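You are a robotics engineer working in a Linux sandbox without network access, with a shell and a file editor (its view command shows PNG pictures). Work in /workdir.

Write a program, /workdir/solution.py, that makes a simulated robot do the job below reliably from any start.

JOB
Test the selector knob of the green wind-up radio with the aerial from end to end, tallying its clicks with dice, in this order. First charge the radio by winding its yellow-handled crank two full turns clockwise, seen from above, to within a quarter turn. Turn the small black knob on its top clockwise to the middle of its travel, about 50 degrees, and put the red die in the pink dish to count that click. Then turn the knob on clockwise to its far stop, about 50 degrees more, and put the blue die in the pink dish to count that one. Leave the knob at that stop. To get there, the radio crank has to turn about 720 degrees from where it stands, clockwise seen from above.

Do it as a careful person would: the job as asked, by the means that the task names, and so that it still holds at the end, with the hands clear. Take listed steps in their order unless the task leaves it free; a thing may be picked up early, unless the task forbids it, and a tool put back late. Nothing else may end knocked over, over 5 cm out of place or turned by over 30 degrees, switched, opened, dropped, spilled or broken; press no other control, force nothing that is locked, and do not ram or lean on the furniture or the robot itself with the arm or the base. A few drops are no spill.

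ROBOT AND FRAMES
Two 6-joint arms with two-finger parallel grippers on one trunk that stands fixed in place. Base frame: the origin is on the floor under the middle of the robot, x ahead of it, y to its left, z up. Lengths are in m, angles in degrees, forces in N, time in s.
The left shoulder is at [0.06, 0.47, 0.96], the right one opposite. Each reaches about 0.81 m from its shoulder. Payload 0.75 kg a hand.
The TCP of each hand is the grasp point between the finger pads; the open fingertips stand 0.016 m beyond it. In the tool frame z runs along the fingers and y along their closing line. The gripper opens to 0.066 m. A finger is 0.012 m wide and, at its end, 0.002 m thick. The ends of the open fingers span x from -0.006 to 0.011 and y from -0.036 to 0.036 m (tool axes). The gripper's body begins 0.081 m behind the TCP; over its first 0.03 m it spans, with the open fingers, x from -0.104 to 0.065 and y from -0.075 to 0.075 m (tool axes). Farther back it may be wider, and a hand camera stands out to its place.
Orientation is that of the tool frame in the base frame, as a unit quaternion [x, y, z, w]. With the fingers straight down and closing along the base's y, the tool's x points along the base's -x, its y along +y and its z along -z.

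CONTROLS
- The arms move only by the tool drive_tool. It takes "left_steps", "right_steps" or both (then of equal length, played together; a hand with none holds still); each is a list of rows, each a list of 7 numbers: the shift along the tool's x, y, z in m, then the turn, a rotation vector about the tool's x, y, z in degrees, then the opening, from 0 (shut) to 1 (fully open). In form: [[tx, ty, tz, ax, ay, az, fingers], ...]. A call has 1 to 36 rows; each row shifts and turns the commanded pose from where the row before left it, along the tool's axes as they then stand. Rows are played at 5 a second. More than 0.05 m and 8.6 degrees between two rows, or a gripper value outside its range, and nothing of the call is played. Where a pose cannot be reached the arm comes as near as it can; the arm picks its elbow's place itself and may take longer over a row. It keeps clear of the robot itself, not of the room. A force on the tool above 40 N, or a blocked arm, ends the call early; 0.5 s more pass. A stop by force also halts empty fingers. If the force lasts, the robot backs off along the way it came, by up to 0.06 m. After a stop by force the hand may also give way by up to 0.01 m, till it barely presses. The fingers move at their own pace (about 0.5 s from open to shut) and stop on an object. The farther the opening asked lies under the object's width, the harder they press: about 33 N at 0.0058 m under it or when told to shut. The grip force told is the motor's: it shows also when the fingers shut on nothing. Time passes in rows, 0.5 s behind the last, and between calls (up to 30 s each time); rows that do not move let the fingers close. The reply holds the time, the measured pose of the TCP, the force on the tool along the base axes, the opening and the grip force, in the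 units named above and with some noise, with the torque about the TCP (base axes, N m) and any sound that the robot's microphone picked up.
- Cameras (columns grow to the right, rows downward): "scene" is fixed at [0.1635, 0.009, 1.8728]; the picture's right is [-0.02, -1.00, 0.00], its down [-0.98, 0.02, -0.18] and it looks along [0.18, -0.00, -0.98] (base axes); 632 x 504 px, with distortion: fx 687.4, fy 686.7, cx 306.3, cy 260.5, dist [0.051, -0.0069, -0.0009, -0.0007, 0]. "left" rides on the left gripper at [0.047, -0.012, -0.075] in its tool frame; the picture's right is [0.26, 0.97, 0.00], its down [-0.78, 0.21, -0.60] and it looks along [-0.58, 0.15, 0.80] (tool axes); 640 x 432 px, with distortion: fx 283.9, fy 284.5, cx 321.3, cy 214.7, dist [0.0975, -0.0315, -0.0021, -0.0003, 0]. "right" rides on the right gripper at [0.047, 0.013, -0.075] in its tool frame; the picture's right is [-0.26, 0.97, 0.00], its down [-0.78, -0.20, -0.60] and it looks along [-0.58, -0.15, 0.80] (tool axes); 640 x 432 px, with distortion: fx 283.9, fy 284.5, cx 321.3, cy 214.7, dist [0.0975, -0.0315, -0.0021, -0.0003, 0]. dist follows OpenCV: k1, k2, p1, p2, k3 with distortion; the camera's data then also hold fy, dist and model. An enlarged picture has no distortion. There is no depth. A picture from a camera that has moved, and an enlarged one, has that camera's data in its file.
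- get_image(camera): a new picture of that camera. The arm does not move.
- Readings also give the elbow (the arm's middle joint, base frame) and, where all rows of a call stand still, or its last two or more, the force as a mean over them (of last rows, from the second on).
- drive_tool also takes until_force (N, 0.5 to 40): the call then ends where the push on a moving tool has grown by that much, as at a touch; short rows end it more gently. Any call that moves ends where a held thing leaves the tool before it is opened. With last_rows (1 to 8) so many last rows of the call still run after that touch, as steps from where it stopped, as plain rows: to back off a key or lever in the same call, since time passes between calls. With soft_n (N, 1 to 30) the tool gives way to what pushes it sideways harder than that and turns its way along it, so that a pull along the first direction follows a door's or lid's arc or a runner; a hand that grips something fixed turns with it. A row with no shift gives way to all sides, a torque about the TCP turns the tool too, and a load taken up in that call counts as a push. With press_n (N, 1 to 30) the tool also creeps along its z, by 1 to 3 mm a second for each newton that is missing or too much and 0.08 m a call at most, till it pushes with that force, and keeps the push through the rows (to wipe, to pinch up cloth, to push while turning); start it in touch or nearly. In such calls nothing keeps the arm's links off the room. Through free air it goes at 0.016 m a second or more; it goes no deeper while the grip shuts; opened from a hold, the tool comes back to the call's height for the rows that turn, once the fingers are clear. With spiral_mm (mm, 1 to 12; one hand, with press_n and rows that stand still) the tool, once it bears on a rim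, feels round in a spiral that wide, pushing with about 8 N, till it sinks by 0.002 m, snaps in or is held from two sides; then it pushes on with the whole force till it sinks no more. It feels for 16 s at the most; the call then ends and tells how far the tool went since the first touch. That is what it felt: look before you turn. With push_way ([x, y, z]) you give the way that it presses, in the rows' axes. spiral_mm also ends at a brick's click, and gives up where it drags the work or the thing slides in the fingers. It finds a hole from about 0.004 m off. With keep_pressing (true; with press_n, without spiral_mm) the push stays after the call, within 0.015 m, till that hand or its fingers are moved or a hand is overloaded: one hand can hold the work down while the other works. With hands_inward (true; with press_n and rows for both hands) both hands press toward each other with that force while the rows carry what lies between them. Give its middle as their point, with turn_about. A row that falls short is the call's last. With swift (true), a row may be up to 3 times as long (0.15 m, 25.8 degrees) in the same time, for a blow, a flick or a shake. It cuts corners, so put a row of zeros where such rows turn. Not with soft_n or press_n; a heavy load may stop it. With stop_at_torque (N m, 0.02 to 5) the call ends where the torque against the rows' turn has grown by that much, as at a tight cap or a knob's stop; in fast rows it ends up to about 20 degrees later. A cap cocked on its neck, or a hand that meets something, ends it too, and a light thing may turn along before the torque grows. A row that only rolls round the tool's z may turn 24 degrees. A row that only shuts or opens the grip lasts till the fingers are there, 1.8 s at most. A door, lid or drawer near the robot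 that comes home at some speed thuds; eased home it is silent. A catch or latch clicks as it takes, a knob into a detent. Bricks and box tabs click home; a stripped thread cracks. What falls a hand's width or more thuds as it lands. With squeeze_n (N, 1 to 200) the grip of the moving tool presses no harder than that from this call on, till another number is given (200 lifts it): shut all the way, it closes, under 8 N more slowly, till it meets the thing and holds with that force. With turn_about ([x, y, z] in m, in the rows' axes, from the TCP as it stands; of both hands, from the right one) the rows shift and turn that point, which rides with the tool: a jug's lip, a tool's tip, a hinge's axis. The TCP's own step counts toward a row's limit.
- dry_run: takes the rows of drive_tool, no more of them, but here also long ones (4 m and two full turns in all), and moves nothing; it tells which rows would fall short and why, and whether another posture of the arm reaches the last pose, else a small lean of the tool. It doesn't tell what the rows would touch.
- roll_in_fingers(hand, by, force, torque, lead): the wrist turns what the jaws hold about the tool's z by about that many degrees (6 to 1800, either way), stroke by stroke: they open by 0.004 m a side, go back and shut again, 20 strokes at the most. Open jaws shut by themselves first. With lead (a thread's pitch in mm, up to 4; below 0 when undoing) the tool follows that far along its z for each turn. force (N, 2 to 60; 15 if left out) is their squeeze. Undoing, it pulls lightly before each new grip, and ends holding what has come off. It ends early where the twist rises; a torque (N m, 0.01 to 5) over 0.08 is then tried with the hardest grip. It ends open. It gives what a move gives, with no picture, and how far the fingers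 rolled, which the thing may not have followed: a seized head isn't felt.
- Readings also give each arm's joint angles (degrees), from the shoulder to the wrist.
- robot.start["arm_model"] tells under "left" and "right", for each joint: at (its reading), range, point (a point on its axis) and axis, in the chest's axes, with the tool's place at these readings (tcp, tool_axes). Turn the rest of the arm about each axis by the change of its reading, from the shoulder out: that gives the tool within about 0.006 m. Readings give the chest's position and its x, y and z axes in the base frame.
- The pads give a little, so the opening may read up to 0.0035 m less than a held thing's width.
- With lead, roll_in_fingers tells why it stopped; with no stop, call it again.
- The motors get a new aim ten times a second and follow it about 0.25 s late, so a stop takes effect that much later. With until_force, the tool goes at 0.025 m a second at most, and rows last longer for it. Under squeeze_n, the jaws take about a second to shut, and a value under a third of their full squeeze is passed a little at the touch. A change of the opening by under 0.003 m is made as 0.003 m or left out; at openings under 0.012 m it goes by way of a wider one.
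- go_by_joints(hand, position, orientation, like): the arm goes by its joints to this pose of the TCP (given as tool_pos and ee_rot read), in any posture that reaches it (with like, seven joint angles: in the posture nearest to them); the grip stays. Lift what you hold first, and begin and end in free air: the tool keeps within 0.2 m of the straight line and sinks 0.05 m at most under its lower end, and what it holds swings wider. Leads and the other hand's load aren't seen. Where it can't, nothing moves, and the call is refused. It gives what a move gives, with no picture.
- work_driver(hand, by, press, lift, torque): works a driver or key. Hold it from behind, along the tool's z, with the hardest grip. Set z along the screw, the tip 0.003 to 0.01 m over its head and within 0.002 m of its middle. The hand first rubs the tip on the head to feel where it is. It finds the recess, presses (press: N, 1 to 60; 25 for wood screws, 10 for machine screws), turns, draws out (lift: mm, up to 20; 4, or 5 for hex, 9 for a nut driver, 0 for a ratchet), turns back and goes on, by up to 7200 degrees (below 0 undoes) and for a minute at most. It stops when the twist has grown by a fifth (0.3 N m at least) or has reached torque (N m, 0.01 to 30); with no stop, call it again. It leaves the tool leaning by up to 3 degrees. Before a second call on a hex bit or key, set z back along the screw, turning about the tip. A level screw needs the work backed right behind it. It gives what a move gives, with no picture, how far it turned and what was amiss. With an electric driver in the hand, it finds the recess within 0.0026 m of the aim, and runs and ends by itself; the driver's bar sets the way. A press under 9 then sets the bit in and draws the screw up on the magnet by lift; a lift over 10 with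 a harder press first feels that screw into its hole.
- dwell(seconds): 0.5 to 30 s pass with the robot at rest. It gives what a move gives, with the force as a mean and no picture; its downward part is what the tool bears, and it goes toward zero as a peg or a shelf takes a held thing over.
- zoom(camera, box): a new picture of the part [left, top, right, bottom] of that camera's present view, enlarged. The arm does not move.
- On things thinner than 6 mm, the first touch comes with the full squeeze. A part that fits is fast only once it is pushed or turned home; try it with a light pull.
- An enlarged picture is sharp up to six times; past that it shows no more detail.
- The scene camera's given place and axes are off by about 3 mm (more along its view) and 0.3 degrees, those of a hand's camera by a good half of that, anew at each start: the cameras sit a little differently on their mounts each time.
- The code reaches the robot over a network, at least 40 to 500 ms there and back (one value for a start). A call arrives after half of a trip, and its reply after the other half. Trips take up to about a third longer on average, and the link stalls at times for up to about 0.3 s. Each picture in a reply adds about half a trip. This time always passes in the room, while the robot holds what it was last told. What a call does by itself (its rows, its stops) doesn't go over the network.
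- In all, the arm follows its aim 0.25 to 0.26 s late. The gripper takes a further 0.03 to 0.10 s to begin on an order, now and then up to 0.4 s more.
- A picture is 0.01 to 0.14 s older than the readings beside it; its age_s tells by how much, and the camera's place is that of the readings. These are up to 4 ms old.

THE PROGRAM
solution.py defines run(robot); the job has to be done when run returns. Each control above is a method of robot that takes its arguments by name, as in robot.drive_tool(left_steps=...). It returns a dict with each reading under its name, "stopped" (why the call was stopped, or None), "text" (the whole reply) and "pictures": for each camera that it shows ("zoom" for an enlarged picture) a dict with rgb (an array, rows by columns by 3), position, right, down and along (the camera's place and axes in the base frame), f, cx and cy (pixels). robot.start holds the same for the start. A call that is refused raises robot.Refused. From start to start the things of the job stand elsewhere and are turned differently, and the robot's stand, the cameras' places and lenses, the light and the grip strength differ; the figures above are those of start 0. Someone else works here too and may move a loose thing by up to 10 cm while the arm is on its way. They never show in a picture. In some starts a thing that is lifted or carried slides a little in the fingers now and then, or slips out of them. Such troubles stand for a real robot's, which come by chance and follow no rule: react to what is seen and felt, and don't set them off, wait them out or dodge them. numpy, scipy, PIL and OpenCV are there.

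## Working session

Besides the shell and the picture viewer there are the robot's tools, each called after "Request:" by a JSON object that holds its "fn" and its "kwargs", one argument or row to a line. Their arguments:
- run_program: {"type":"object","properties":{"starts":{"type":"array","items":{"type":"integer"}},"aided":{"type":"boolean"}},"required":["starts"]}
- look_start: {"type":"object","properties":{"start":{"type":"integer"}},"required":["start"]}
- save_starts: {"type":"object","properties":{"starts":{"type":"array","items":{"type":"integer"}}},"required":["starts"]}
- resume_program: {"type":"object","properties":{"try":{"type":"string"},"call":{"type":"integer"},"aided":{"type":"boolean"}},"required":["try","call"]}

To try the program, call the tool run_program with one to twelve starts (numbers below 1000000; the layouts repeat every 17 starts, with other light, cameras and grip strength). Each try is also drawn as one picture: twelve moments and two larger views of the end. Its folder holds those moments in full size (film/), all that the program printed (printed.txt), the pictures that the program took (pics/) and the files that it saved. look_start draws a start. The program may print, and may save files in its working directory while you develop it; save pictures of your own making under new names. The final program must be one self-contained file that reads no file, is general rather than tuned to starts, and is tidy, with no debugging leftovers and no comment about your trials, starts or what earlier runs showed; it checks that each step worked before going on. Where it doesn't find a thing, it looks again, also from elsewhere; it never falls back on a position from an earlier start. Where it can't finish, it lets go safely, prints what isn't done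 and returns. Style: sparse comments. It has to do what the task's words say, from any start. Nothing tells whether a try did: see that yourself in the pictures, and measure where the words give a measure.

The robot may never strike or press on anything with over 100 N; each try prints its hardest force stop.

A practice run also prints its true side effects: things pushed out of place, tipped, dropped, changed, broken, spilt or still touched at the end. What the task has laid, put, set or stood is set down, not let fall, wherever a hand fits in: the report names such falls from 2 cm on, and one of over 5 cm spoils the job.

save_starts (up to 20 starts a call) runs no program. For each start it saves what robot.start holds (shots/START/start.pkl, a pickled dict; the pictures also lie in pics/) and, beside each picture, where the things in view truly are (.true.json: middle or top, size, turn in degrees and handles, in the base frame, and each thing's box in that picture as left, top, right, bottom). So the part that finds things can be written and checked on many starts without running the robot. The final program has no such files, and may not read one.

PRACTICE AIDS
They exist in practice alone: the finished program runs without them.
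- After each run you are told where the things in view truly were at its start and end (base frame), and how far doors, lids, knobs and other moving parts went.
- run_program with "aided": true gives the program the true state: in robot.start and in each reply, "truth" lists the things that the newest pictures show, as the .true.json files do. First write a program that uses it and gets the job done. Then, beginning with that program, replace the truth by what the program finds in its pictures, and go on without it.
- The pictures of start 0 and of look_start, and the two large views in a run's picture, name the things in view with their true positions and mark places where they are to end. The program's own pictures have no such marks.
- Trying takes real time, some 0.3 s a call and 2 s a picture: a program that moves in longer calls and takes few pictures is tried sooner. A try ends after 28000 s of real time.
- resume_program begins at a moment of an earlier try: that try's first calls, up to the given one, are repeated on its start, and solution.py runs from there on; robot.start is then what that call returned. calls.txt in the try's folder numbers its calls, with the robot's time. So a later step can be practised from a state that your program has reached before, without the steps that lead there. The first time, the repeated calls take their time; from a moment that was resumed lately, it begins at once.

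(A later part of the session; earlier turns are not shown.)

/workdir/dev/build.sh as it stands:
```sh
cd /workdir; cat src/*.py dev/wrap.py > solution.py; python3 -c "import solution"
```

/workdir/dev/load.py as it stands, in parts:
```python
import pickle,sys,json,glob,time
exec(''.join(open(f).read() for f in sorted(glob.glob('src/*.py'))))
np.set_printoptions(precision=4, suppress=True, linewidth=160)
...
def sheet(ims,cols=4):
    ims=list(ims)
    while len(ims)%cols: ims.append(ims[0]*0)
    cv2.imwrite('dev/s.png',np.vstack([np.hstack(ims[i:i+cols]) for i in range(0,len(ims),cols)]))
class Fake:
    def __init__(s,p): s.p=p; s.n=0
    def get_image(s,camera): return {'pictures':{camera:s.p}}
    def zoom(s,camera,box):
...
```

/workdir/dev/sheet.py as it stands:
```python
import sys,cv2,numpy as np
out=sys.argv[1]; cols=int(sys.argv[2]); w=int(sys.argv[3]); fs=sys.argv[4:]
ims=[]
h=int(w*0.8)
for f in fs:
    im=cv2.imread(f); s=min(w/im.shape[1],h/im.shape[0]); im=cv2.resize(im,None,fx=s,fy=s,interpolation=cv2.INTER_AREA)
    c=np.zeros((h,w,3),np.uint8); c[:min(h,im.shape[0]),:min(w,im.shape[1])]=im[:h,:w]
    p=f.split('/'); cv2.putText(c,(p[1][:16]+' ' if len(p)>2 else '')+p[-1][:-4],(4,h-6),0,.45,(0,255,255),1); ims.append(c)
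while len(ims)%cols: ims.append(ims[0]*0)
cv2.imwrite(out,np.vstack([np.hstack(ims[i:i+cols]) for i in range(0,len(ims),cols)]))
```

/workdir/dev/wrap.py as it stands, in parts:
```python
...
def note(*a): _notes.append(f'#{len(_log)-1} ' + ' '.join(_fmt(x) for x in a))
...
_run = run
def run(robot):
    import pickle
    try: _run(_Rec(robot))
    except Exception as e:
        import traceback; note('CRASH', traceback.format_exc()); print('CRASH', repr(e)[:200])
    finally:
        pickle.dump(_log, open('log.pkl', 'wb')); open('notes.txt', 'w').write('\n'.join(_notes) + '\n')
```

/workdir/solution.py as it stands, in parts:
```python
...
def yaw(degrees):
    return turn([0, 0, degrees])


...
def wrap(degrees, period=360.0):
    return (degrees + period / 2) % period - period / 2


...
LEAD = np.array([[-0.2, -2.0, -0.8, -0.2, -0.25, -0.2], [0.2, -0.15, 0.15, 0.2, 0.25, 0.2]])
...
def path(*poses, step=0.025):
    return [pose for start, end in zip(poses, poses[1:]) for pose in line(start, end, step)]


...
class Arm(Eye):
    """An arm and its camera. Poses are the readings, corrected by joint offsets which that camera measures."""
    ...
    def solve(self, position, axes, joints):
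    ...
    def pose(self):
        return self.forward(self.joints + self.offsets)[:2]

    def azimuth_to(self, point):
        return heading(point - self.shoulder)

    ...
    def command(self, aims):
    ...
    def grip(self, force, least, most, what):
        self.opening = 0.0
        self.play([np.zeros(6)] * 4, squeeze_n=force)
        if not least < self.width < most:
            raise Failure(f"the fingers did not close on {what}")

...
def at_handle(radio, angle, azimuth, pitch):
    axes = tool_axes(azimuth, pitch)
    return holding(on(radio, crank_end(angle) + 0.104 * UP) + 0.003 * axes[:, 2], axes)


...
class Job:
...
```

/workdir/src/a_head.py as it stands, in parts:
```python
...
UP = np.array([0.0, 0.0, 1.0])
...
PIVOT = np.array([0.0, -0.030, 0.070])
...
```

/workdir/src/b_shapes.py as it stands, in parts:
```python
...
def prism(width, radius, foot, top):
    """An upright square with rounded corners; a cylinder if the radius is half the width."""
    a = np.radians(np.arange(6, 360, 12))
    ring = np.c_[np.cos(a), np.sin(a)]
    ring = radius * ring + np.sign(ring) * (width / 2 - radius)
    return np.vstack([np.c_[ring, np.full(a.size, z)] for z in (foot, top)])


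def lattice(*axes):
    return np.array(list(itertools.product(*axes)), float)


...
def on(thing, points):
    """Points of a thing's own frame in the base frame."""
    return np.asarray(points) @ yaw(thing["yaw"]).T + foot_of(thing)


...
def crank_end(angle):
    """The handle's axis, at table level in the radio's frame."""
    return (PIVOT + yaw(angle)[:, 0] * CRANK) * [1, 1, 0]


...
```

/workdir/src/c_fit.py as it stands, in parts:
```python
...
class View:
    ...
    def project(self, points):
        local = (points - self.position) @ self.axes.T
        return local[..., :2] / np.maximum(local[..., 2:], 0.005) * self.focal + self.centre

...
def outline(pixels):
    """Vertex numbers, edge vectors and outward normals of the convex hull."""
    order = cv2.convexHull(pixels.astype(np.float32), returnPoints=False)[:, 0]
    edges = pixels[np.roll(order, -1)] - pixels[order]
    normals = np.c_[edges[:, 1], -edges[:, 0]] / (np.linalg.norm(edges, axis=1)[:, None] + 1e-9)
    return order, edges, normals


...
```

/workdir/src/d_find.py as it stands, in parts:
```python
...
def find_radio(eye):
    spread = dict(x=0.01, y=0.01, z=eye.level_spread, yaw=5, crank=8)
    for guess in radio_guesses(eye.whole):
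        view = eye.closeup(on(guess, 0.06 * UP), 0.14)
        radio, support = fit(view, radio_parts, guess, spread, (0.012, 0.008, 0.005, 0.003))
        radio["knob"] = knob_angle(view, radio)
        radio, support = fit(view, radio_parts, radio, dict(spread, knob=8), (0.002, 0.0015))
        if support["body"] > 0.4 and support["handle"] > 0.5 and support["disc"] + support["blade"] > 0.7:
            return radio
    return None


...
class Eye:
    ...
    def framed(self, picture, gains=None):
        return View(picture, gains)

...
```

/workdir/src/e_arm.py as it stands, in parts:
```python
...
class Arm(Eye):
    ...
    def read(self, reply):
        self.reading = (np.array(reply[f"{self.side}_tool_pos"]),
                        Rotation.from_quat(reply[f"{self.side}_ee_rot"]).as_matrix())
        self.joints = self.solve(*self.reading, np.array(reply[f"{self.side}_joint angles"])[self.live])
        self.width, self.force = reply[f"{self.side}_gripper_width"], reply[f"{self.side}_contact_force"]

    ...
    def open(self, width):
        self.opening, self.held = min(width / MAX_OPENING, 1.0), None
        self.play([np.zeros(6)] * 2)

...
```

View /workdir/dev/s.png

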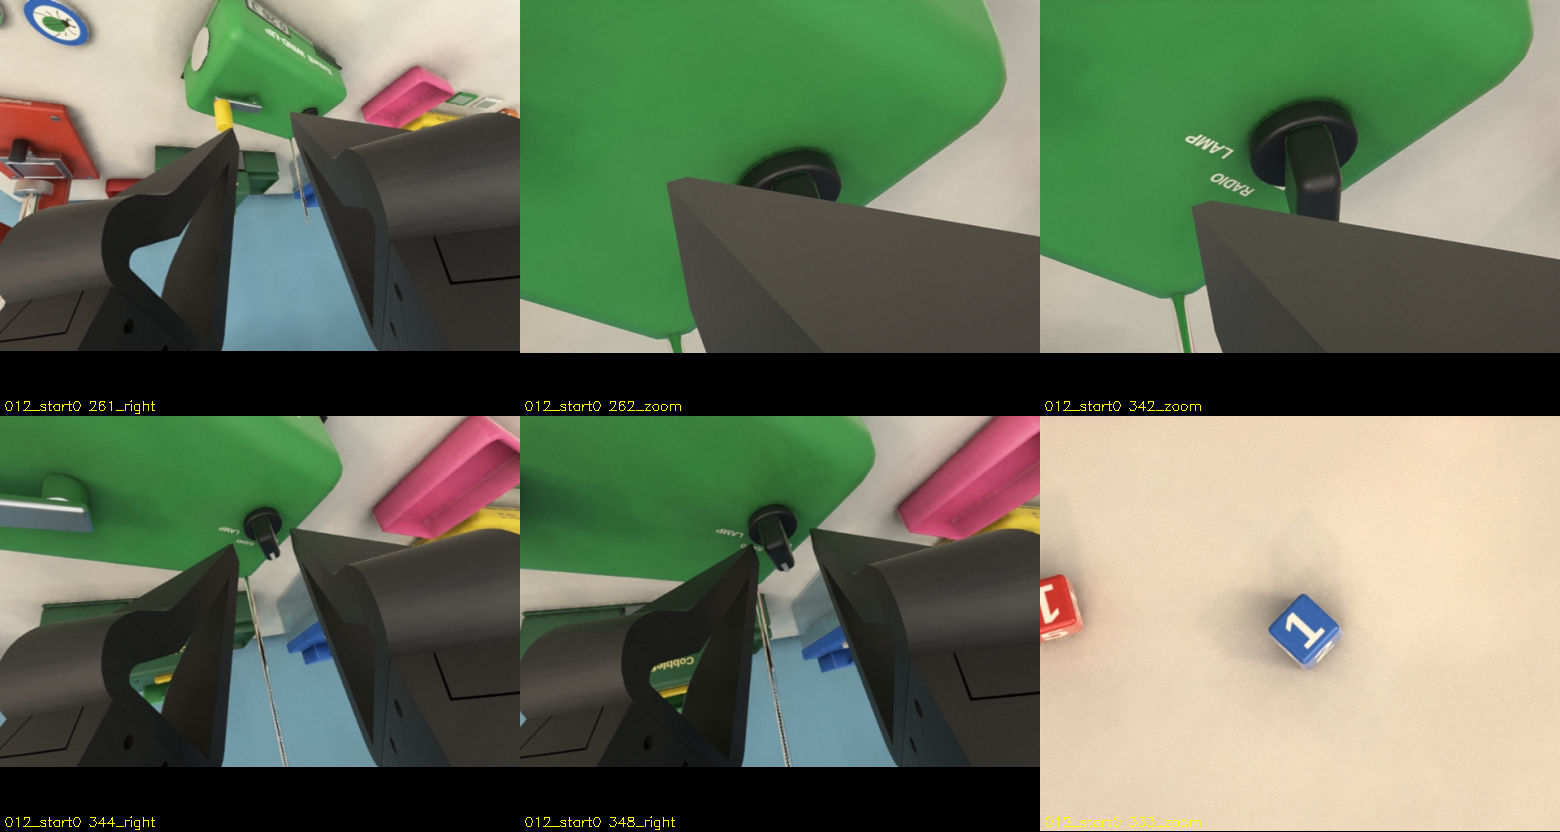

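```bash
cd /workdir && cat > dev/wd.py <<'E'
import sys; exec(open('dev/load.py').read())
np.set_printoptions(precision=1, suppress=True, linewidth=220)
L=pickle.load(open(sys.argv[1]+'/log.pkl','rb'))
a,b=int(sys.argv[2]),int(sys.argv[3])
for i in range(a,min(b,len(L))):
    n,k,r=L[i]
    if n!='drive_tool': continue
    T={t['name']:t for t in r.get('truth',[])}
    s=''
    if 'radio crank' in T and 'wind-up radio mode dial' in T:
        c,d=T['radio crank'],T['wind-up radio mode dial']; s=f"piv {np.array(c['pivot'])*1000} knob {np.array(d['pivot'])*1000} cr {c['now']:.1f}"
    side='left' if 'left_steps' in k else 'right'
    print(i,side[0],len(k[side+'_steps']),'L',np.array(r['left_tool_pos'])*1000,np.array(r['left_contact_force']),'R',np.array(r['right_tool_pos'])*1000,np.array(r['right_contact_force']),np.array(r['right_ft_torque'])*10,f"w{r['right_gripper_width']*1000:.1f} f{r['right_finger_force']}",s)
E
python3 dev/wd.py runs/012_start0 24 104
```

```text
24 l 3 L [528.6 -39.2 829.8] [-13.   11.1   6.9] R [ 323.1 -705.9 1058.8] [ 13.6 -10.8   6.8] [2.1 2.1 0.8] w66.0 f0.0 piv [ 550. -130.  820.] knob [538. -48. 820.] cr 0.0
25 l 4 L [528.5 -39.8 828.3] [-9.2  8.1 11.9] R [ 323.1 -705.9 1058.8] [ 12.4 -11.7   5.6] [2.1 2.3 0.5] w66.0 f0.1 piv [ 550. -130.  820.] knob [538. -48. 820.] cr 0.0
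26 l 4 L [528.5 -39.7 828.4] [-8.2  7.  20. ] R [ 323.1 -705.9 1058.8] [ 12.4 -11.2   6.7] [2.  2.4 0.5] w66.0 f0.1 piv [ 550. -130.  820.] knob [538. -48. 820.] cr 0.0
27 l 4 L [527.8 -39.9 828.2] [12.2 -8.3 22.3] R [ 323.1 -705.9 1058.8] [ 12.9 -11.8   6.7] [2.1 1.7 0.3] w66.0 f0.0 piv [ 550. -130.  820.] knob [538. -48. 820.] cr 0.0
28 r 2 L [527.8 -39.9 828.2] [11.8 -7.6 20.9] R [ 322.7 -706.3 1058.9] [11.6 -8.7  5.3] [-0.8  0.7  0.4] w39.9 f0.0 piv [ 550. -130.  820.] knob [538. -48. 820.] cr 0.0
29 r 34 L [527.7 -39.9 828.2] [11.4 -8.3 22.2] R [ 477.3 -260.3 1019.6] [-12.4  -3.4  -1.8] [-1.9  2.8  1.8] w39.9 f0.0 piv [ 550. -130.  820.] knob [538. -48. 820.] cr -0.0
30 r 6 L [527.7 -39.9 828.2] [11.3 -6.7 21.2] R [ 493.9 -219.4  953.5] [-11.2  -4.9   1.7] [-1.3  2.8  2.2] w39.9 f0.0 piv [ 550. -130.  820.] knob [538. -48. 820.] cr -0.0
32 r 8 L [527.6 -40.  828.2] [10.8 -7.6 21.6] R [ 541.9 -171.6  883.6] [-12.4  -7.2   1.5] [-2.   2.8  1.5] w39.9 f0.0 piv [ 550. -130.  820.] knob [538. -48. 820.] cr 0.0
34 r 4 L [527.6 -40.  828.2] [11.4 -8.3 21.2] R [ 547.5 -170.6  875.4] [-22.3 -11.5  -0.5] [ 2.3 -2.8 -0.5] w39.9 f0.1 piv [ 550. -130.  820.] knob [538. -48. 820.] cr 0.0
35 r 5 L [527.6 -40.  828.2] [11.3 -7.4 21.5] R [ 549.  -165.8  859.2] [-19.2 -10.8   1.2] [-2.3  2.8  0.6] w39.9 f0.1 piv [ 550. -130.  820.] knob [538. -48. 820.] cr 0.0
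37 r 4 L [527.6 -40.  828.2] [11.9 -7.7 21.8] R [ 550.4 -165.5  859.3] [-22.1 -12.8   0.3] [ 2.6 -2.5 -0.7] w14.9 f33.4 piv [ 550. -130.  820.] knob [538. -48. 820.] cr 0.7
38 r 16 L [527.3 -39.7 828.1] [ 8.5 -5.  20.6] R [ 523.8 -159.4  859.2] [-17.9 -24.9  11.5] [ 3.8 -2.2  1.9] w14.5 f34.0 piv [ 546. -132.  820.] knob [537. -49. 820.] cr 45.7
39 r 4 L [527.4 -39.7 828.1] [ 7.7 -6.5 23.6] R [ 523.7 -159.1  859.2] [-17.5 -14.4   2.6] [0.3 2.9 0.6] w14.5 f32.6 piv [ 546. -132.  820.] knob [537. -49. 820.] cr 45.7
40 r 2 L [527.3 -39.7 828.3] [ 8.  -5.8 21.9] R [ 523.4 -158.7  859.1] [ 0.5  0.6 -0.3] [-0.4 -0.9  0.2] w33.7 f0.1 piv [ 546. -132.  820.] knob [537. -49. 820.] cr 45.7
41 r 13 L [527.3 -39.7 828.2] [ 9.  -4.7 22.8] R [ 526.9 -155.6  859.9] [-20.   -9.5   0. ] [ 0.9 -3.7 -0.7] w33.7 f0.0 piv [ 546. -132.  820.] knob [537. -49. 820.] cr 45.7
43 r 3 L [527.3 -39.7 828.2] [ 8.6 -4.8 23.5] R [ 518.8 -158.   852.9] [22.5 12.9 -3.9] [-3.   3.   1.1] w33.7 f0.0 piv [ 546. -132.  820.] knob [537. -49. 820.] cr 45.7
44 r 3 L [527.3 -39.7 828.2] [ 8.2 -6.3 22.6] R [ 519.2 -157.3  855.9] [-1.8 -0.8 -8.7] [ 0.8 -3.9  0. ] w33.7 f0.1 piv [ 546. -132.  820.] knob [537. -49. 820.] cr 45.7
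45 r 3 L [527.3 -39.7 828.2] [ 9.8 -7.  23.4] R [ 520.7 -157.1  861.6] [ 0.9 -0.1 -7.8] [-0.6 -0.9 -0.1] w33.7 f0.0 piv [ 546. -132.  820.] knob [537. -49. 820.] cr 45.7
46 r 4 L [527.3 -39.7 828.2] [ 8.4 -5.8 22.6] R [ 520.7 -157.   861.7] [ 9.   5.2 -0.7] [-1.6  1.8  0.4] w14.9 f33.1 piv [ 546. -132.  820.] knob [537. -49. 820.] cr 45.9
47 r 17 L [527.3 -39.6 828.2] [ 7.9 -5.1 23.4] R [ 519.6 -133.   858.4] [-19.9 -28.1  11.4] [ 2.8 -0.7  0.3] w14.5 f32.9 piv [ 546. -132.  820.] knob [537. -49. 820.] cr 92.9
48 r 4 L [527.3 -39.6 828.2] [ 7.5 -5.7 23.4] R [ 519.4 -132.9  858.4] [-10.   -7.8   4.3] [-1.6  0.7 -1.4] w14.5 f33.0 piv [ 546. -132.  820.] knob [537. -49. 820.] cr 93.0
49 r 2 L [527.3 -39.7 828.3] [ 7.6 -4.9 24.1] R [ 519.  -132.8  858.1] [-8.1 -7.5 -2.3] [ 2.  -3.1  1.2] w33.7 f0.1 piv [ 546. -132.  820.] knob [537. -49. 820.] cr 93.0
50 r 17 L [527.3 -39.7 828.3] [ 8.3 -5.1 23.4] R [ 510.6 -134.8  856.4] [-21.5  -9.7   0.3] [ 0.2 -3.5 -0.9] w33.7 f0.0 piv [ 546. -132.  820.] knob [537. -49. 820.] cr 93.0
52 r 3 L [527.3 -39.7 828.3] [ 7.8 -5.5 24.1] R [ 511.  -131.5  860.8] [-3.  -1.4 -8.7] [ 0.  -3.3 -1.5] w33.7 f0.0 piv [ 546. -132.  820.] knob [537. -49. 820.] cr 93.0
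53 r 4 L [527.3 -39.7 828.4] [ 6.5 -4.7 22.5] R [ 510.5 -131.2  861. ] [-6.1 -4.4 -5.1] [ 2.  -3.4 -2.2] w14.9 f32.9 piv [ 546. -132.  820.] knob [537. -50. 820.] cr 93.2
54 r 16 L [527.2 -39.6 828.2] [ 7.4 -5.  22.9] R [ 531.  -106.5  859.1] [-21.6 -21.7  11.6] [ 1.3 -1.6  0.2] w14.5 f33.3 piv [ 546. -132.  820.] knob [537. -50. 820.] cr 140.8
55 r 4 L [527.2 -39.6 828.2] [ 7.1 -5.  23.8] R [ 531.1 -106.4  859. ] [-13.6 -12.1   3.5] [ 1.7 -1.8  0.8] w14.5 f32.6 piv [ 546. -132.  820.] knob [537. -49. 820.] cr 140.9
56 r 2 L [527.2 -39.7 828.3] [ 6.4 -5.3 23.7] R [ 530.5 -106.7  858.7] [-6.9 -5.7 -1.5] [ 1.9 -2.9  0.9] w33.7 f0.0 piv [ 546. -132.  820.] knob [537. -49. 820.] cr 140.9
57 r 21 L [527.2 -39.7 828.3] [ 6.4 -3.9 24.5] R [ 527.5 -105.8  858.4] [-24.7 -13.9  -0.2] [ 1.8 -1.6 -1.5] w33.7 f0.1 piv [ 546. -132.  820.] knob [537. -49. 820.] cr 140.9
59 r 3 L [527.2 -39.7 828.3] [ 6.5 -4.5 24.4] R [ 525.3 -106.7  859.2] [26.4 16.6 -3.2] [-2.5  2.7  1.8] w33.7 f0.1 piv [ 546. -132.  820.] knob [537. -49. 820.] cr 140.9
60 r 4 L [527.2 -39.7 828.4] [ 6.9 -4.5 24.1] R [ 525.3 -106.7  859.1] [ 4.7  3.6 -2.3] [ 2.7 -3.2 -2. ] w14.5 f32.8 piv [ 547. -132.  820.] knob [537. -50. 820.] cr 141.7
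61 r 16 L [527.1 -39.6 828.2] [ 6.8 -4.1 23. ] R [ 559.  -101.6  858.5] [-20.2 -12.5   9.3] [ 2.8 -2.6  1.5] w14.5 f32.7 piv [ 547. -132.  820.] knob [537. -50. 820.] cr 196.2
62 r 4 L [527.1 -39.6 828.3] [ 7.2 -4.9 24.3] R [ 559.  -101.5  858.5] [-23.7 -18.6   0.5] [ 1.2 -3.7  0.2] w14.5 f33.4 piv [ 547. -132.  820.] knob [537. -50. 820.] cr 196.2
63 r 2 L [527.1 -39.6 828.3] [ 6.4 -4.  24.7] R [ 559.2 -101.9  858.4] [6.6 5.1 1.4] [-1.8  3.6 -0.4] w33.7 f0.2 piv [ 547. -132.  820.] knob [537. -50. 820.] cr 196.2
64 r 12 L [527.1 -39.6 828.3] [ 6.6 -3.5 24.2] R [556.8 -97.4 860.1] [-25.  -13.7   0.6] [ 0.9 -3.8 -0.6] w33.7 f0.0 piv [ 547. -132.  820.] knob [537. -50. 820.] cr 196.2
66 r 3 L [527.1 -39.7 828.3] [ 6.7 -4.2 23.6] R [ 557.  -102.7  858.9] [24.8 16.7 -3.9] [-2.2  3.1  1.2] w33.7 f0.1 piv [ 547. -132.  820.] knob [537. -50. 820.] cr 196.2
67 r 4 L [527.1 -39.6 828.3] [ 7.3 -4.5 25.3] R [ 556.9 -102.6  859.1] [25.  17.   0.3] [-3.   2.3  1. ] w14.9 f33.1 piv [ 547. -132.  820.] knob [537. -50. 820.] cr 197.9
68 r 16 L [527.1 -39.6 828.2] [ 6.7 -3.9 24.7] R [ 576.5 -116.1  859.3] [-15.3  -3.6   6.4] [ 1.9 -5.6  2. ] w14.9 f32.6 piv [ 547. -132.  820.] knob [537. -50. 820.] cr 233.1
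69 r 4 L [527.1 -39.6 828.3] [ 6.6 -3.9 24.3] R [ 576.5 -115.9  859.1] [-9.7 -5.2  2.4] [-1.5 -0.6 -0.4] w14.9 f33.0 piv [ 547. -132.  820.] knob [537. -50. 820.] cr 233.2
70 r 2 L [527.1 -39.6 828.3] [ 6.1 -4.1 23.7] R [ 576.7 -116.1  859.2] [4.2 2.5 1.1] [-0.3  1.4 -0.8] w33.7 f0.0 piv [ 547. -132.  820.] knob [537. -50. 820.] cr 233.2
71 r 12 L [527.1 -39.6 828.3] [ 6.2 -2.8 24.1] R [ 575.3 -114.3  858.9] [-24.1 -13.1  -0.1] [ 0.5 -3.4 -0.7] w33.7 f0.2 piv [ 547. -132.  820.] knob [537. -50. 820.] cr 233.2
73 r 4 L [527.1 -39.6 828.3] [ 6.4 -3.2 24.2] R [ 575.9 -114.6  859. ] [-25.8 -15.6   0. ] [ 1.9 -3.2 -1.5] w14.9 f32.7 piv [ 547. -132.  820.] knob [537. -50. 820.] cr 235.3
74 r 16 L [526.8 -39.6 828.4] [ 5.7 -2.8 23.4] R [ 578.2 -144.9  862. ] [-8.2 -4.4  7.7] [ 3.3 -2.3  2.1] w14.5 f33.3 piv [ 543. -136.  820.] knob [536. -54. 820.] cr 274.6
75 r 4 L [526.8 -39.6 828.4] [ 4.5 -2.8 23.1] R [ 578.2 -144.6  861.7] [-11.3  -8.1   0.4] [-2.4  0.6  0.1] w14.5 f33.0 piv [ 543. -136.  820.] knob [536. -54. 820.] cr 274.6
76 r 2 L [526.8 -39.6 828.4] [ 4.5 -2.2 23.7] R [ 578.4 -144.5  861.8] [8.5 7.6 1.3] [-1.5  2.7 -1.4] w33.7 f0.0 piv [ 543. -136.  820.] knob [536. -54. 820.] cr 274.6
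77 r 23 L [526.8 -39.6 828.4] [ 4.3 -2.2 24.9] R [ 580.9 -147.3  859.3] [-19.4  -8.4   0.1] [ 2.  -2.5 -1.8] w33.7 f0.1 piv [ 543. -136.  820.] knob [536. -54. 820.] cr 274.6
79 r 3 L [526.8 -39.6 828.4] [ 3.9 -3.1 24.4] R [ 577.2 -142.   859.5] [-9.6 -5.8  1.8] [ 1.8 -2.  -1.1] w33.7 f0.0 piv [ 543. -136.  820.] knob [536. -54. 820.] cr 274.6
80 r 4 L [526.8 -39.6 828.4] [ 4.4 -1.9 23.5] R [ 577.1 -142.8  859.1] [-21.6 -11.9   0.5] [ 1.6 -3.8 -1.2] w14.5 f33.2 piv [ 543. -136.  820.] knob [536. -54. 820.] cr 274.5
81 r 17 L [526.8 -39.5 828. ] [ 4.1 -2.6 23.3] R [ 556.3 -173.3  861.6] [ -9.4 -10.9  10.5] [ 4.8 -1.6  3.6] w14.5 f33.1 piv [ 540. -138.  820.] knob [535. -55. 820.] cr 330.2
82 r 4 L [526.8 -39.5 828. ] [ 4.3 -2.5 24.1] R [ 556.4 -172.9  861.4] [-13.  -10.8   3. ] [1.7 1.9 1.6] w14.5 f33.2 piv [ 540. -138.  820.] knob [535. -55. 820.] cr 330.2
83 r 2 L [526.8 -39.6 828.1] [ 3.9 -1.5 23.7] R [ 555.9 -172.2  861. ] [-1.2 -1.2 -1. ] [ 0.7 -1.9  0.6] w33.7 f0.1 piv [ 540. -138.  820.] knob [535. -55. 820.] cr 330.2
84 r 14 L [526.8 -39.6 828.1] [ 4.2 -2.7 24.5] R [ 551.9 -170.   860.9] [-21.8 -11.   -0.8] [ 0.6 -3.6 -0.6] w33.7 f0.1 piv [ 540. -138.  820.] knob [535. -55. 820.] cr 330.2
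86 r 3 L [526.8 -39.6 828.1] [ 4.6 -2.5 25.7] R [ 554.9 -170.7  861.1] [-23.9 -11.6  -0.9] [ 1.7 -3.  -0.5] w33.7 f0.2 piv [ 540. -138.  820.] knob [535. -55. 820.] cr 330.2
87 r 4 L [526.8 -39.6 828.1] [ 4.2 -2.8 23.9] R [ 554.9 -170.8  861.1] [-14.8  -7.    0.7] [ 1.1 -2.5  0.2] w14.9 f33.0 piv [ 540. -138.  820.] knob [535. -55. 820.] cr 330.2
88 r 16 L [526.7 -39.5 828.1] [ 3.  -2.8 22.2] R [ 525.8 -176.6  862.4] [ -7.3 -17.    9. ] [ 3.9 -2.7  1.5] w14.5 f33.1 piv [ 535. -139.  820.] knob [534. -56. 820.] cr 367.7
89 r 4 L [526.7 -39.5 828.1] [ 2.7 -0.9 23.2] R [ 525.8 -176.2  862.2] [-3.4 -3.4  3.8] [-2.6  1.  -0.2] w14.5 f33.2 piv [ 535. -139.  820.] knob [534. -56. 820.] cr 367.7
90 r 2 L [526.7 -39.5 828.1] [ 2.9 -1.2 24.6] R [ 525.5 -175.7  862. ] [-0.3  0.1 -1.2] [ 0.1 -1.8  0.2] w34.3 f0.2 piv [ 535. -139.  820.] knob [534. -56. 820.] cr 367.7
91 r 14 L [526.7 -39.5 828.1] [ 3.3 -1.3 24.8] R [ 526.1 -172.   860.9] [-20.4 -10.1  -0.4] [ 1.3 -3.1 -0.8] w34.3 f0.2 piv [ 535. -139.  820.] knob [534. -56. 820.] cr 367.7
93 r 3 L [526.7 -39.5 828.1] [ 3.2 -1.9 25.1] R [ 527.6 -173.7  864. ] [21.2 11.8 -2.5] [-2.6  3.2  1. ] w34.3 f0.0 piv [ 535. -139.  820.] knob [534. -56. 820.] cr 367.7
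94 r 3 L [526.7 -39.5 828.1] [ 3.4 -0.8 24.9] R [ 525.3 -175.1  861.8] [21.  11.5 -2.8] [-2.   2.1  0.9] w34.3 f0.1 piv [ 535. -139.  820.] knob [534. -56. 820.] cr 367.7
95 r 4 L [526.7 -39.5 828.1] [ 3.2 -1.5 25.4] R [ 525.1 -175.   861.9] [10.8  7.3  0.3] [-0.9 -5.6 -1. ] w14.9 f32.7 piv [ 535. -139.  820.] knob [534. -56. 820.] cr 368.3
96 r 16 L [526.6 -39.4 827.9] [ 3.2 -1.9 22.7] R [ 507.4 -165.3  862.4] [-18.8 -29.2  13. ] [ 3.4 -1.7  1.4] w14.5 f33.3 piv [ 532. -139.  820.] knob [533. -56. 820.] cr 401.8
97 r 4 L [526.6 -39.4 828. ] [ 1.7 -1.5 25.2] R [ 507.3 -165.1  862.4] [-11.4 -11.2   3. ] [ 1.8 -2.4  0.5] w14.5 f33.9 piv [ 532. -139.  820.] knob [533. -56. 820.] cr 401.9
98 r 2 L [526.6 -39.5 828.1] [ 2.7 -1.2 24.6] R [ 506.9 -164.9  862.2] [-4.9 -3.8 -1.7] [ 1.8 -3.   1.1] w34.7 f0.1 piv [ 532. -139.  820.] knob [533. -56. 820.] cr 401.9
99 r 23 L [526.6 -39.5 828.1] [ 2.1 -1.  25.4] R [ 506.5 -160.4  862.4] [-20.2  -9.8  -0.1] [ 0.7 -3.7 -1.2] w34.7 f0.1 piv [ 532. -139.  820.] knob [533. -56. 820.] cr 401.9
101 r 3 L [526.6 -39.5 828.1] [ 2.  -0.9 24.5] R [ 503.9 -163.5  862.7] [21.5 12.2 -3.5] [-0.8  2.3  0.2] w34.7 f0.1 piv [ 532. -139.  820.] knob [533. -56. 820.] cr 401.9
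102 r 4 L [526.6 -39.5 828.1] [ 3.3  0.4 23.3] R [ 504.  -163.6  862.8] [18.3 11.5 -0.1] [-1.7  1.   0.2] w14.5 f32.6 piv [ 531. -139.  820.] knob [533. -56. 820.] cr 402.2
103 r 17 L [526.6 -39.4 828. ] [ 3.1 -1.2 22.8] R [ 501.2 -131.3  863.5] [-17.6 -19.5  11.1] [ 2.2 -1.3  0.9] w14.5 f33.1 piv [ 531. -139.  820.] knob [533. -56. 820.] cr 460.9
```

```bash
cd /workdir && cat > dev/replay.py <<'E'
import pickle,sys,gc,numpy as np
class Halt(BaseException): pass
class Refused(Exception): pass
def replay(run,upto,src=None):
    """Job as it stands when call upto+1 is about to be made; also the state just before call upto returns."""
    L=pickle.load(open(run+'/log.pkl','rb')); g={}
    code=src or open(run+'/solution.py').read()
    exec(code,g); jobs=[]
    J=g['Job']; init=J.__init__
    def ini(s,r): jobs.append(s); init(s,r)
    J.__init__=ini
    class R:
        start=L[0][2]; n=0
        def __getattr__(s,n):
            def f(**k):
                s.n+=1
                assert L[s.n][0]==n,(s.n,n,L[s.n][0])
                if s.n>=upto: raise Halt
                return L[s.n][2]
            return f
    R.Refused=Refused
    try: g['_run'](R())
    except Halt: pass
    return jobs[0],g,L
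def state(job):
    d={k:v for k,v in job.__dict__.items() if k not in('robot','scene','left','right','arms')}
    arms=[{k:v for k,v in a.__dict__.items() if k not in('robot','whole')} for a in job.arms]
    return d,arms
E
cat > dev/mkres.py <<'E'
# usage: mkres.py run call test.py  -> solution.py that resumes with the Job's state and runs test(job, robot)
import sys,glob,base64,pickle,os
sys.path.insert(0,'dev'); from replay import *
run,call,test=sys.argv[1],int(sys.argv[2]),sys.argv[3]
cache=f'/tmp/st_{os.path.basename(run)}_{call}.pkl'
if not os.path.exists(cache):
    job,g,L=replay(run,call); st={k:v for k,v in L[0][2].items() if k not in('pictures','truth')}
    pickle.dump((state(job),st),open(cache,'wb'))
blob=base64.b64encode(open(cache,'rb').read()).decode()
src=''.join(open(f).read() for f in sorted(glob.glob('src/*.py')))
src+=open(test).read()+f'''
def run(robot):
    import pickle,base64
    (d,arms),st=pickle.loads(base64.b64decode("{blob}"))
    now=robot.start; robot.start=st
    job=Job(robot); job.__dict__.update(d)
    for a,s in zip(job.arms,arms): a.__dict__.update(s); a.read(now)
    robot.start=now
    test(job,robot)
'''
open('solution.py','w').write(src+open('dev/wrap.py').read())
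E
cat > dev/x1.py <<'E'

def tr():
    r=[x for x in _log if x and x[0]=='drive_tool'][-1][2]
    T={t['name']:t for t in r.get('truth',[])}; c=T['radio crank']
    return np.array([c['pivot'][0]*1000,c['pivot'][1]*1000,c['now']])
def test(job,robot):
    arm,radio=job.right,job.radio
    az,pitch=64.6,20
    def wrench():
        way=arm.aim-arm.joints
        return np.round(way,2)
    c0=radio['crank']
    for squeeze,spin,n in((3,0,7),(40,1,4)):
        if squeeze==3: arm.open(0.02)
        arm.grip(squeeze,0.01,0.03,'h')
        note('grip',squeeze,arm.width*1000,tr())
        for i in range(n):
            c0-=5; az-=5*spin
            p=at_handle(radio,c0,az,pitch)
            arm.aim=arm.aim; arm.command([arm.solve(*p,arm.joints+arm.offsets)-arm.offsets+LEAD.mean(0)])
            f=np.array(arm.force); lat=yaw(arm.azimuth_to(p[0])+90)[:,0]
            note('step',c0,tr(),(arm.pose[0]-p[0])*1000,'lat',float(f@lat),f,wrench())
E
time python3 dev/mkres.py runs/012_start0 45 dev/x1.py; python3 - <<'E'
exec(open('/workdir/dev/load.py').read())
st=pickle.load(open('/workdir/shots/0/start.pkl','rb'))
class R: start=st
a=Arm(R,'right'); print(a.span,a.hand_length,a.shoulder); print(st['arm_model']['right']['range'])
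E
```

```text
0.6058476769393157 0.19972541150289314 [ 0.0601 -0.4701  0.9598]
[[-175.0, 175.0], [-104.0, 70.0], [0.0, 0.0], [2.0, 178.0], [-175.0, 175.0], [-105.0, 126.0], [-175.0, 175.0]]
real	0m5.076s
user	0m4.971s
sys	0m0.218s
```

Request:
{"fn": "resume_program", "kwargs": {
  "try": "012_start0",
  "call": 45,
  "aided": true
}}

```text
start 0: the program ran to its end; ended at 104 s after 14 calls; force stops 0; side effects: crank radio is still touched; crank radio crank is still touched; picture: runs/013_start0/film.png
truly, at the start (base frame, m): radio crank middle [0.55, -0.155, 0.843], turned to 0.0 degrees (shut 0.0, open 360.0); wind-up radio mode dial middle [0.538, -0.048, 0.829], turned to 0.0 degrees (shut 0.0, open 100.0); number die middle [0.35, 0.189, 0.759], turned 106.0 degrees; sweet dish middle [0.535, 0.149, 0.765], turned 172.0 degrees; number die middle [0.341, 0.103, 0.759], turned -44.0 degrees; tag printer print button middle [0.574, 0.252, 0.788], slid to -0.0 (shut 0.0, open 0.003); plastic drawer tag middle [0.52, 0.29, 0.753], turned -90.0 degrees; tag printer u button middle [0.602, 0.238, 0.788], slid to -0.0 (shut 0.0, open 0.003); tag printer t button middle [0.602, 0.267, 0.788], slid to -0.0 (shut 0.0, open 0.003); tag printer s button middle [0.602, 0.296, 0.788], slid to -0.0 (shut 0.0, open 0.003); plastic drawer tag middle [0.52, 0.37, 0.753], turned -90.0 degrees; tag printer clear button middle [0.574, 0.368, 0.788], slid to -0.0 (shut 0.0, open 0.003); tag printer r button middle [0.602, 0.325, 0.788], slid to -0.0 (shut 0.0, open 0.003); tag printer k button middle [0.628, 0.238, 0.788], slid to -0.0 (shut 0.0, open 0.003); tag printer g button middle [0.628, 0.267, 0.788], slid to -0.0 (shut 0.0, open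 0.003); tag printer o button middle [0.602, 0.354, 0.788], slid to -0.0 (shut 0.0, open 0.003)
truly, at the end (base frame, m): radio crank middle [0.527, -0.147, 0.843], turned to 49.1 degrees (shut 0.0, open 360.0); wind-up radio mode dial middle [0.537, -0.049, 0.829], turned to 0.0 degrees (shut 0.0, open 100.0); number die middle [0.35, 0.189, 0.759], turned 106.0 degrees; sweet dish middle [0.535, 0.149, 0.765], turned 172.0 degrees; number die middle [0.341, 0.103, 0.759], turned -44.0 degrees; wind-up radio middle [0.547, -0.101, 0.85], turned -92.0 degrees; counting coin bank zero button middle [0.695, 0.083, 0.851], slid to -0.0 (shut 0.0, open 0.003); card shuffler run button middle [0.767, -0.12, 0.853], slid to -0.0 (shut 0.0, open 0.003); counting coin bank middle [0.735, 0.12, 0.805], turned -90.0 degrees; badge blank middle [0.535, -0.38, 0.753], turned -34.0 degrees; shuffler drawer middle [0.789, -0.12, 0.764], slid to 0.0 (shut 0.0, open 0.105); tag printer u button middle [0.602, 0.238, 0.788], slid to -0.0 (shut 0.0, open 0.003); counting coin bank battery cover middle [0.773, 0.12, 0.864], turned to -0.0 degrees (shut 0.0, open 110.0); card shuffler middle [0.805, -0.12, 0.806], turned -90.0 degrees; tag printer k button middle [0.628, 0.238, 0.788], slid to -0.0 (shut 0.0, open 0.003); tag printer print button middle [0.574, 0.252, 0.788], slid to -0.0 (shut 0.0, open 0.003)
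truly, parts that move: radio crank turns from 0 (shut) to 360 (open) degrees: 0 at the start, 0 to 49.1 on the way, 49.1 at the end; wind-up radio mode dial turns from 0 (shut) to 100 (open) degrees: 0 at the start, 0 to 0 on the way, 0 at the end; tag printer print button slides from 0 (shut) to 3 (open) mm: -0 at the start, -0 to -0 on the way, -0 at the end; tag printer u button slides from 0 (shut) to 3 (open) mm: -0 at the start, -0 to -0 on the way, -0 at the end; tag printer t button slides from 0 (shut) to 3 (open) mm: -0 at the start, -0 to -0 on the way, -0 at the end; tag printer s button slides from 0 (shut) to 3 (open) mm: -0 at the start, -0 to -0 on the way, -0 at the end; tag printer clear button slides from 0 (shut) to 3 (open) mm: -0 at the start, -0 to -0 on the way, -0 at the end; tag printer r button slides from 0 (shut) to 3 (open) mm: -0 at the start, -0 to -0 on the way, -0 at the end
```

```bash
cd /workdir && cat runs/013_start0/notes.txt | cut -c1-230
```

```text
#1 TRUE [546.0 -132.0 -2.1 45.7 0.0]
#2 grip 3 15.8 [546.0 -132.0 45.7]
#3 step -141.5 [546.0 -132.0 45.7] [2.3 -1.7 2.0] lat 0.45 [-0.5 0.2 1.0] [0.3 -1.0 -0.1 -0.2 -0.2 0.2]
#4 step -146.5 [546.0 -132.0 45.7] [3.9 -4.3 1.8] lat -2.6 [7.6 2.1 2.7] [0.6 -1.0 -0.1 0.1 -0.2 0.2]
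#5 step -151.5 [546.0 -132.0 45.8] [5.4 -6.9 1.7] lat -3.6 [9.2 2.1 2.3] [0.8 -0.9 -0.2 0.2 -0.0 0.2]
#6 step -156.5 [546.0 -132.0 45.8] [6.7 -9.5 1.6] lat -5.7 [3.6 -4.4 1.7] [1.1 -0.9 -0.2 0.3 -0.2 0.2]
#7 step -161.5 [546.0 -132.0 45.8] [7.6 -12.4 1.3] lat -5.9 [-1.4 -8.3 1.2] [1.3 -0.8 -0.5 0.7 -0.0 -0.0]
#8 step -166.5 [546.0 -132.0 45.9] [8.4 -15.3 1.3] lat -5.9 [-8.6 -13.5 0.6] [1.6 -0.6 -0.8 0.8 0.0 0.1]
#9 step -171.5 [546.0 -132.0 45.9] [9.2 -17.3 1.7] lat -5.9 [-15.0 -18.3 1.3] [1.8 -0.5 -0.9 0.8 0.0 0.2]
#10 grip 40 14.9 [546.0 -132.0 46.0]
#11 step -176.5 [546.0 -132.0 46.0] [10.6 -20.0 1.4] lat -9.1 [5.0 -7.6 8.6] [2.1 -0.8 -0.4 0.7 -0.8 0.6]
#12 step -181.5 [546.0 -132.0 46.1] [12.7 -21.1 1.1] lat -11.6 [12.9 -4.8 6.8] [2.3 -0.9 -0.3 0.9 -0.7 0.2]
#13 step -186.5 [546.0 -131.0 46.2] [13.8 -23.0 0.5] lat -12.1 [13.5 -5.0 9.1] [2.5 -0.8 -0.5 0.9 -0.5 0.5]
#14 TRUE [546.0 -131.0 -2.1 49.1 0.0]
#14 step -191.5 [546.0 -131.0 49.1] [13.0 -25.0 0.3] lat -11.2 [-12.3 -23.4 3.1] [2.6 -0.7 -0.8 0.8 -0.7 0.7]
```

```bash
cd /workdir && P=runs/012_start0/pics; python3 dev/sheet.py dev/s.png 3 600 $P/041_right.png $P/074_right.png $P/083_right.png $P/099_right.png $P/023_left.png $P/006_zoom.png; python3 - <<'E'
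import json
for t in json.load(open('/workdir/shots/0/pics/000_scene.true.json')) if 0 else []: pass
import glob
f=glob.glob('/workdir/shots/0/**/*scene*.true.json',recursive=True)[0]
d=json.load(open(f)); d=d if isinstance(d,list) else d.get('things',d)
for t in d:
    if 'radio' in t['name']: print(t)
E
```

```text
{'name': 'radio crank', 'centre': [0.55, -0.155, 0.843], 'handles': [[0.55, -0.165, 0.853]], 'moves': 'turns', 'axis': [0.0, 0.0, -1.0], 'pivot': [0.55, -0.13, 0.82], 'now': 0.0, 'shut_open': [0.0, 360.0], 'box': [384, 125, 419, 143]}
{'name': 'wind-up radio mode dial', 'centre': [0.538, -0.048, 0.829], 'handles': [[0.538, -0.048, 0.834]], 'moves': 'turns', 'axis': [0.0, 0.0, -1.0], 'pivot': [0.538, -0.048, 0.82], 'now': 0.0, 'shut_open': [0.0, 100.0], 'box': [330, 138, 344, 154]}
```

View /workdir/dev/s.png

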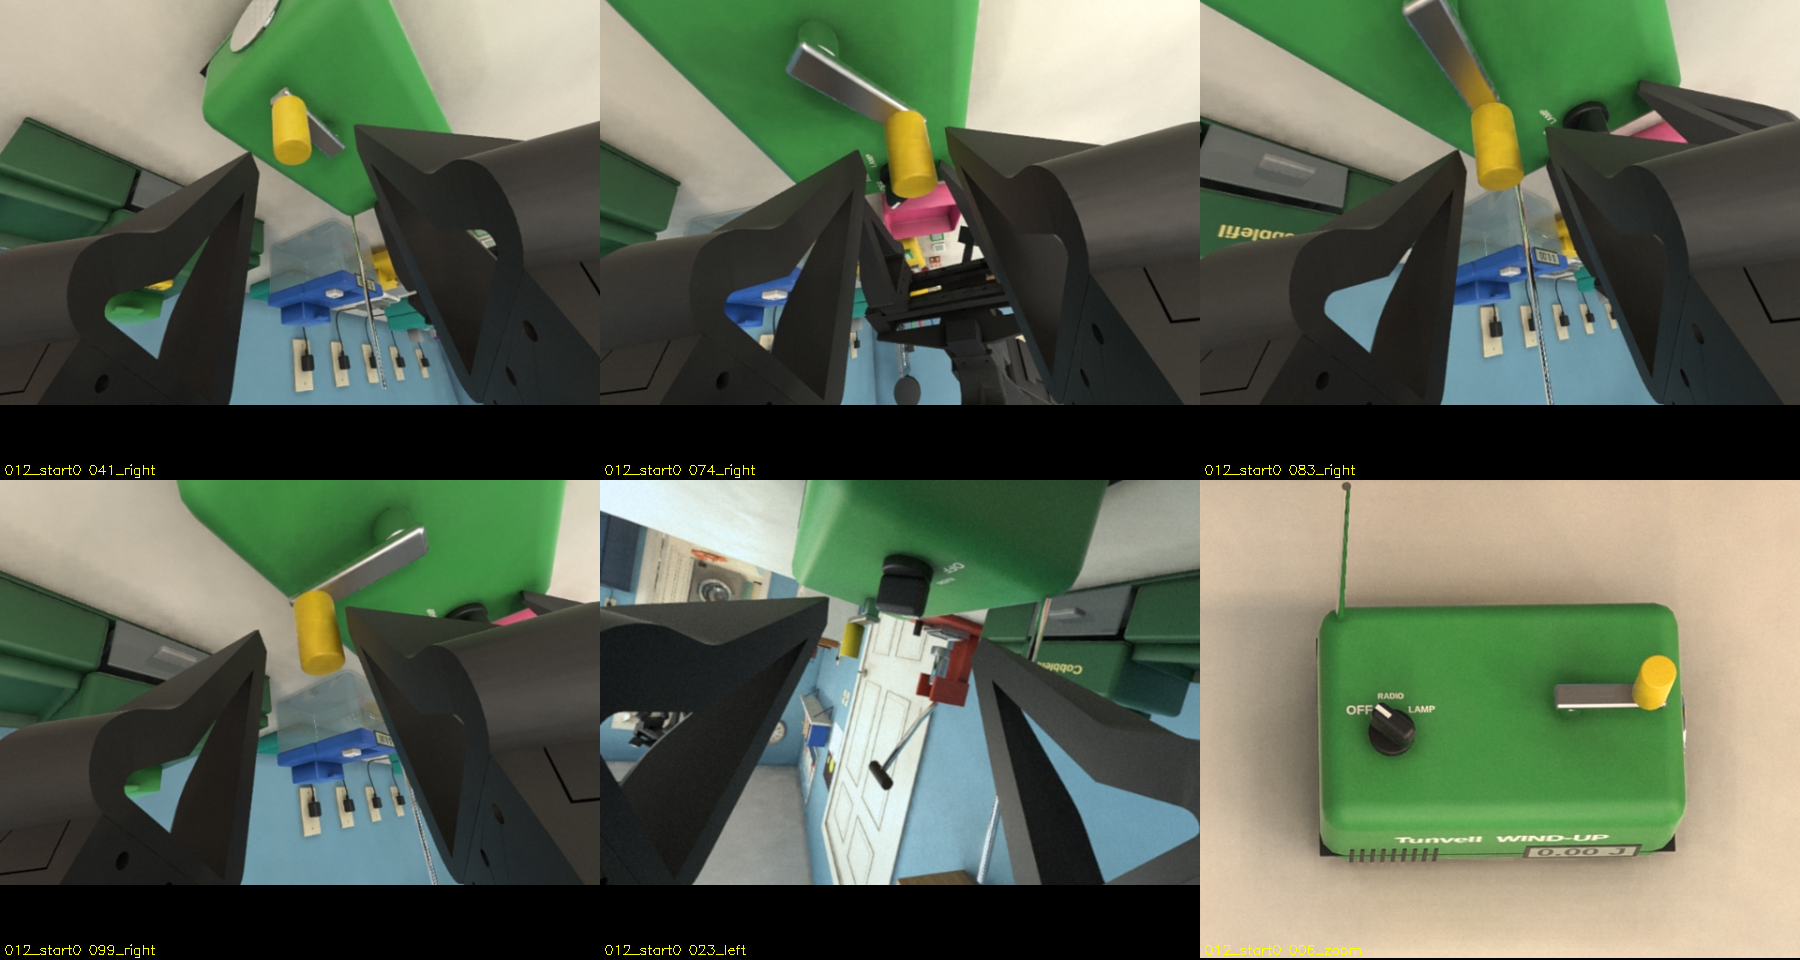

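```bash
cd /workdir && cat > dev/bar.py <<'E'
import sys; sys.path.insert(0,'dev'); from replay import replay
exec(open('dev/load.py').read())
ims=[]
for n in (58,65,78,85):
    job,g,L=replay('runs/012_start0',n+1)
    a=job.right; v=a.framed(L[n][2]['pictures']['right']); radio=job.radio
    bar=lattice((-0.007,0.042),(-0.006,0.006),(0.083,0.087))@yaw(radio['crank']).T+PIVOT*[1,1,0]
    post=prism(0.012,0.006,0.07,0.083)+PIVOT*[1,1,0]
    parts={'bar':(on(radio,bar),),'top':(on(radio,bar[1::2]),),'post':(on(radio,post),),'h':g['radio_parts'](radio)['handle']}
    im=v.rgb.clip(0,255).astype(np.uint8)[:,:,::-1]; c=v.project(on(radio,crank_end(radio['crank'])*.5+PIVOT*[.5,.5,0]+0.09*UP)).astype(int)
    k=4; im=cv2.resize(im,None,fx=k,fy=k,interpolation=cv2.INTER_CUBIC)
    for p in parts.values():
        px=(v.project(p[0])+.5)*k-.5; cv2.polylines(im,[np.int32(px[outline(px)[0]])],True,(255,0,255),1,cv2.LINE_AA)
    x,y=np.clip(c*k-[440,360],0,9999); ims.append(im[y:y+720,x:x+880])
sheet(ims,2)
E
python3 dev/bar.py
```

```text
(no output)
```

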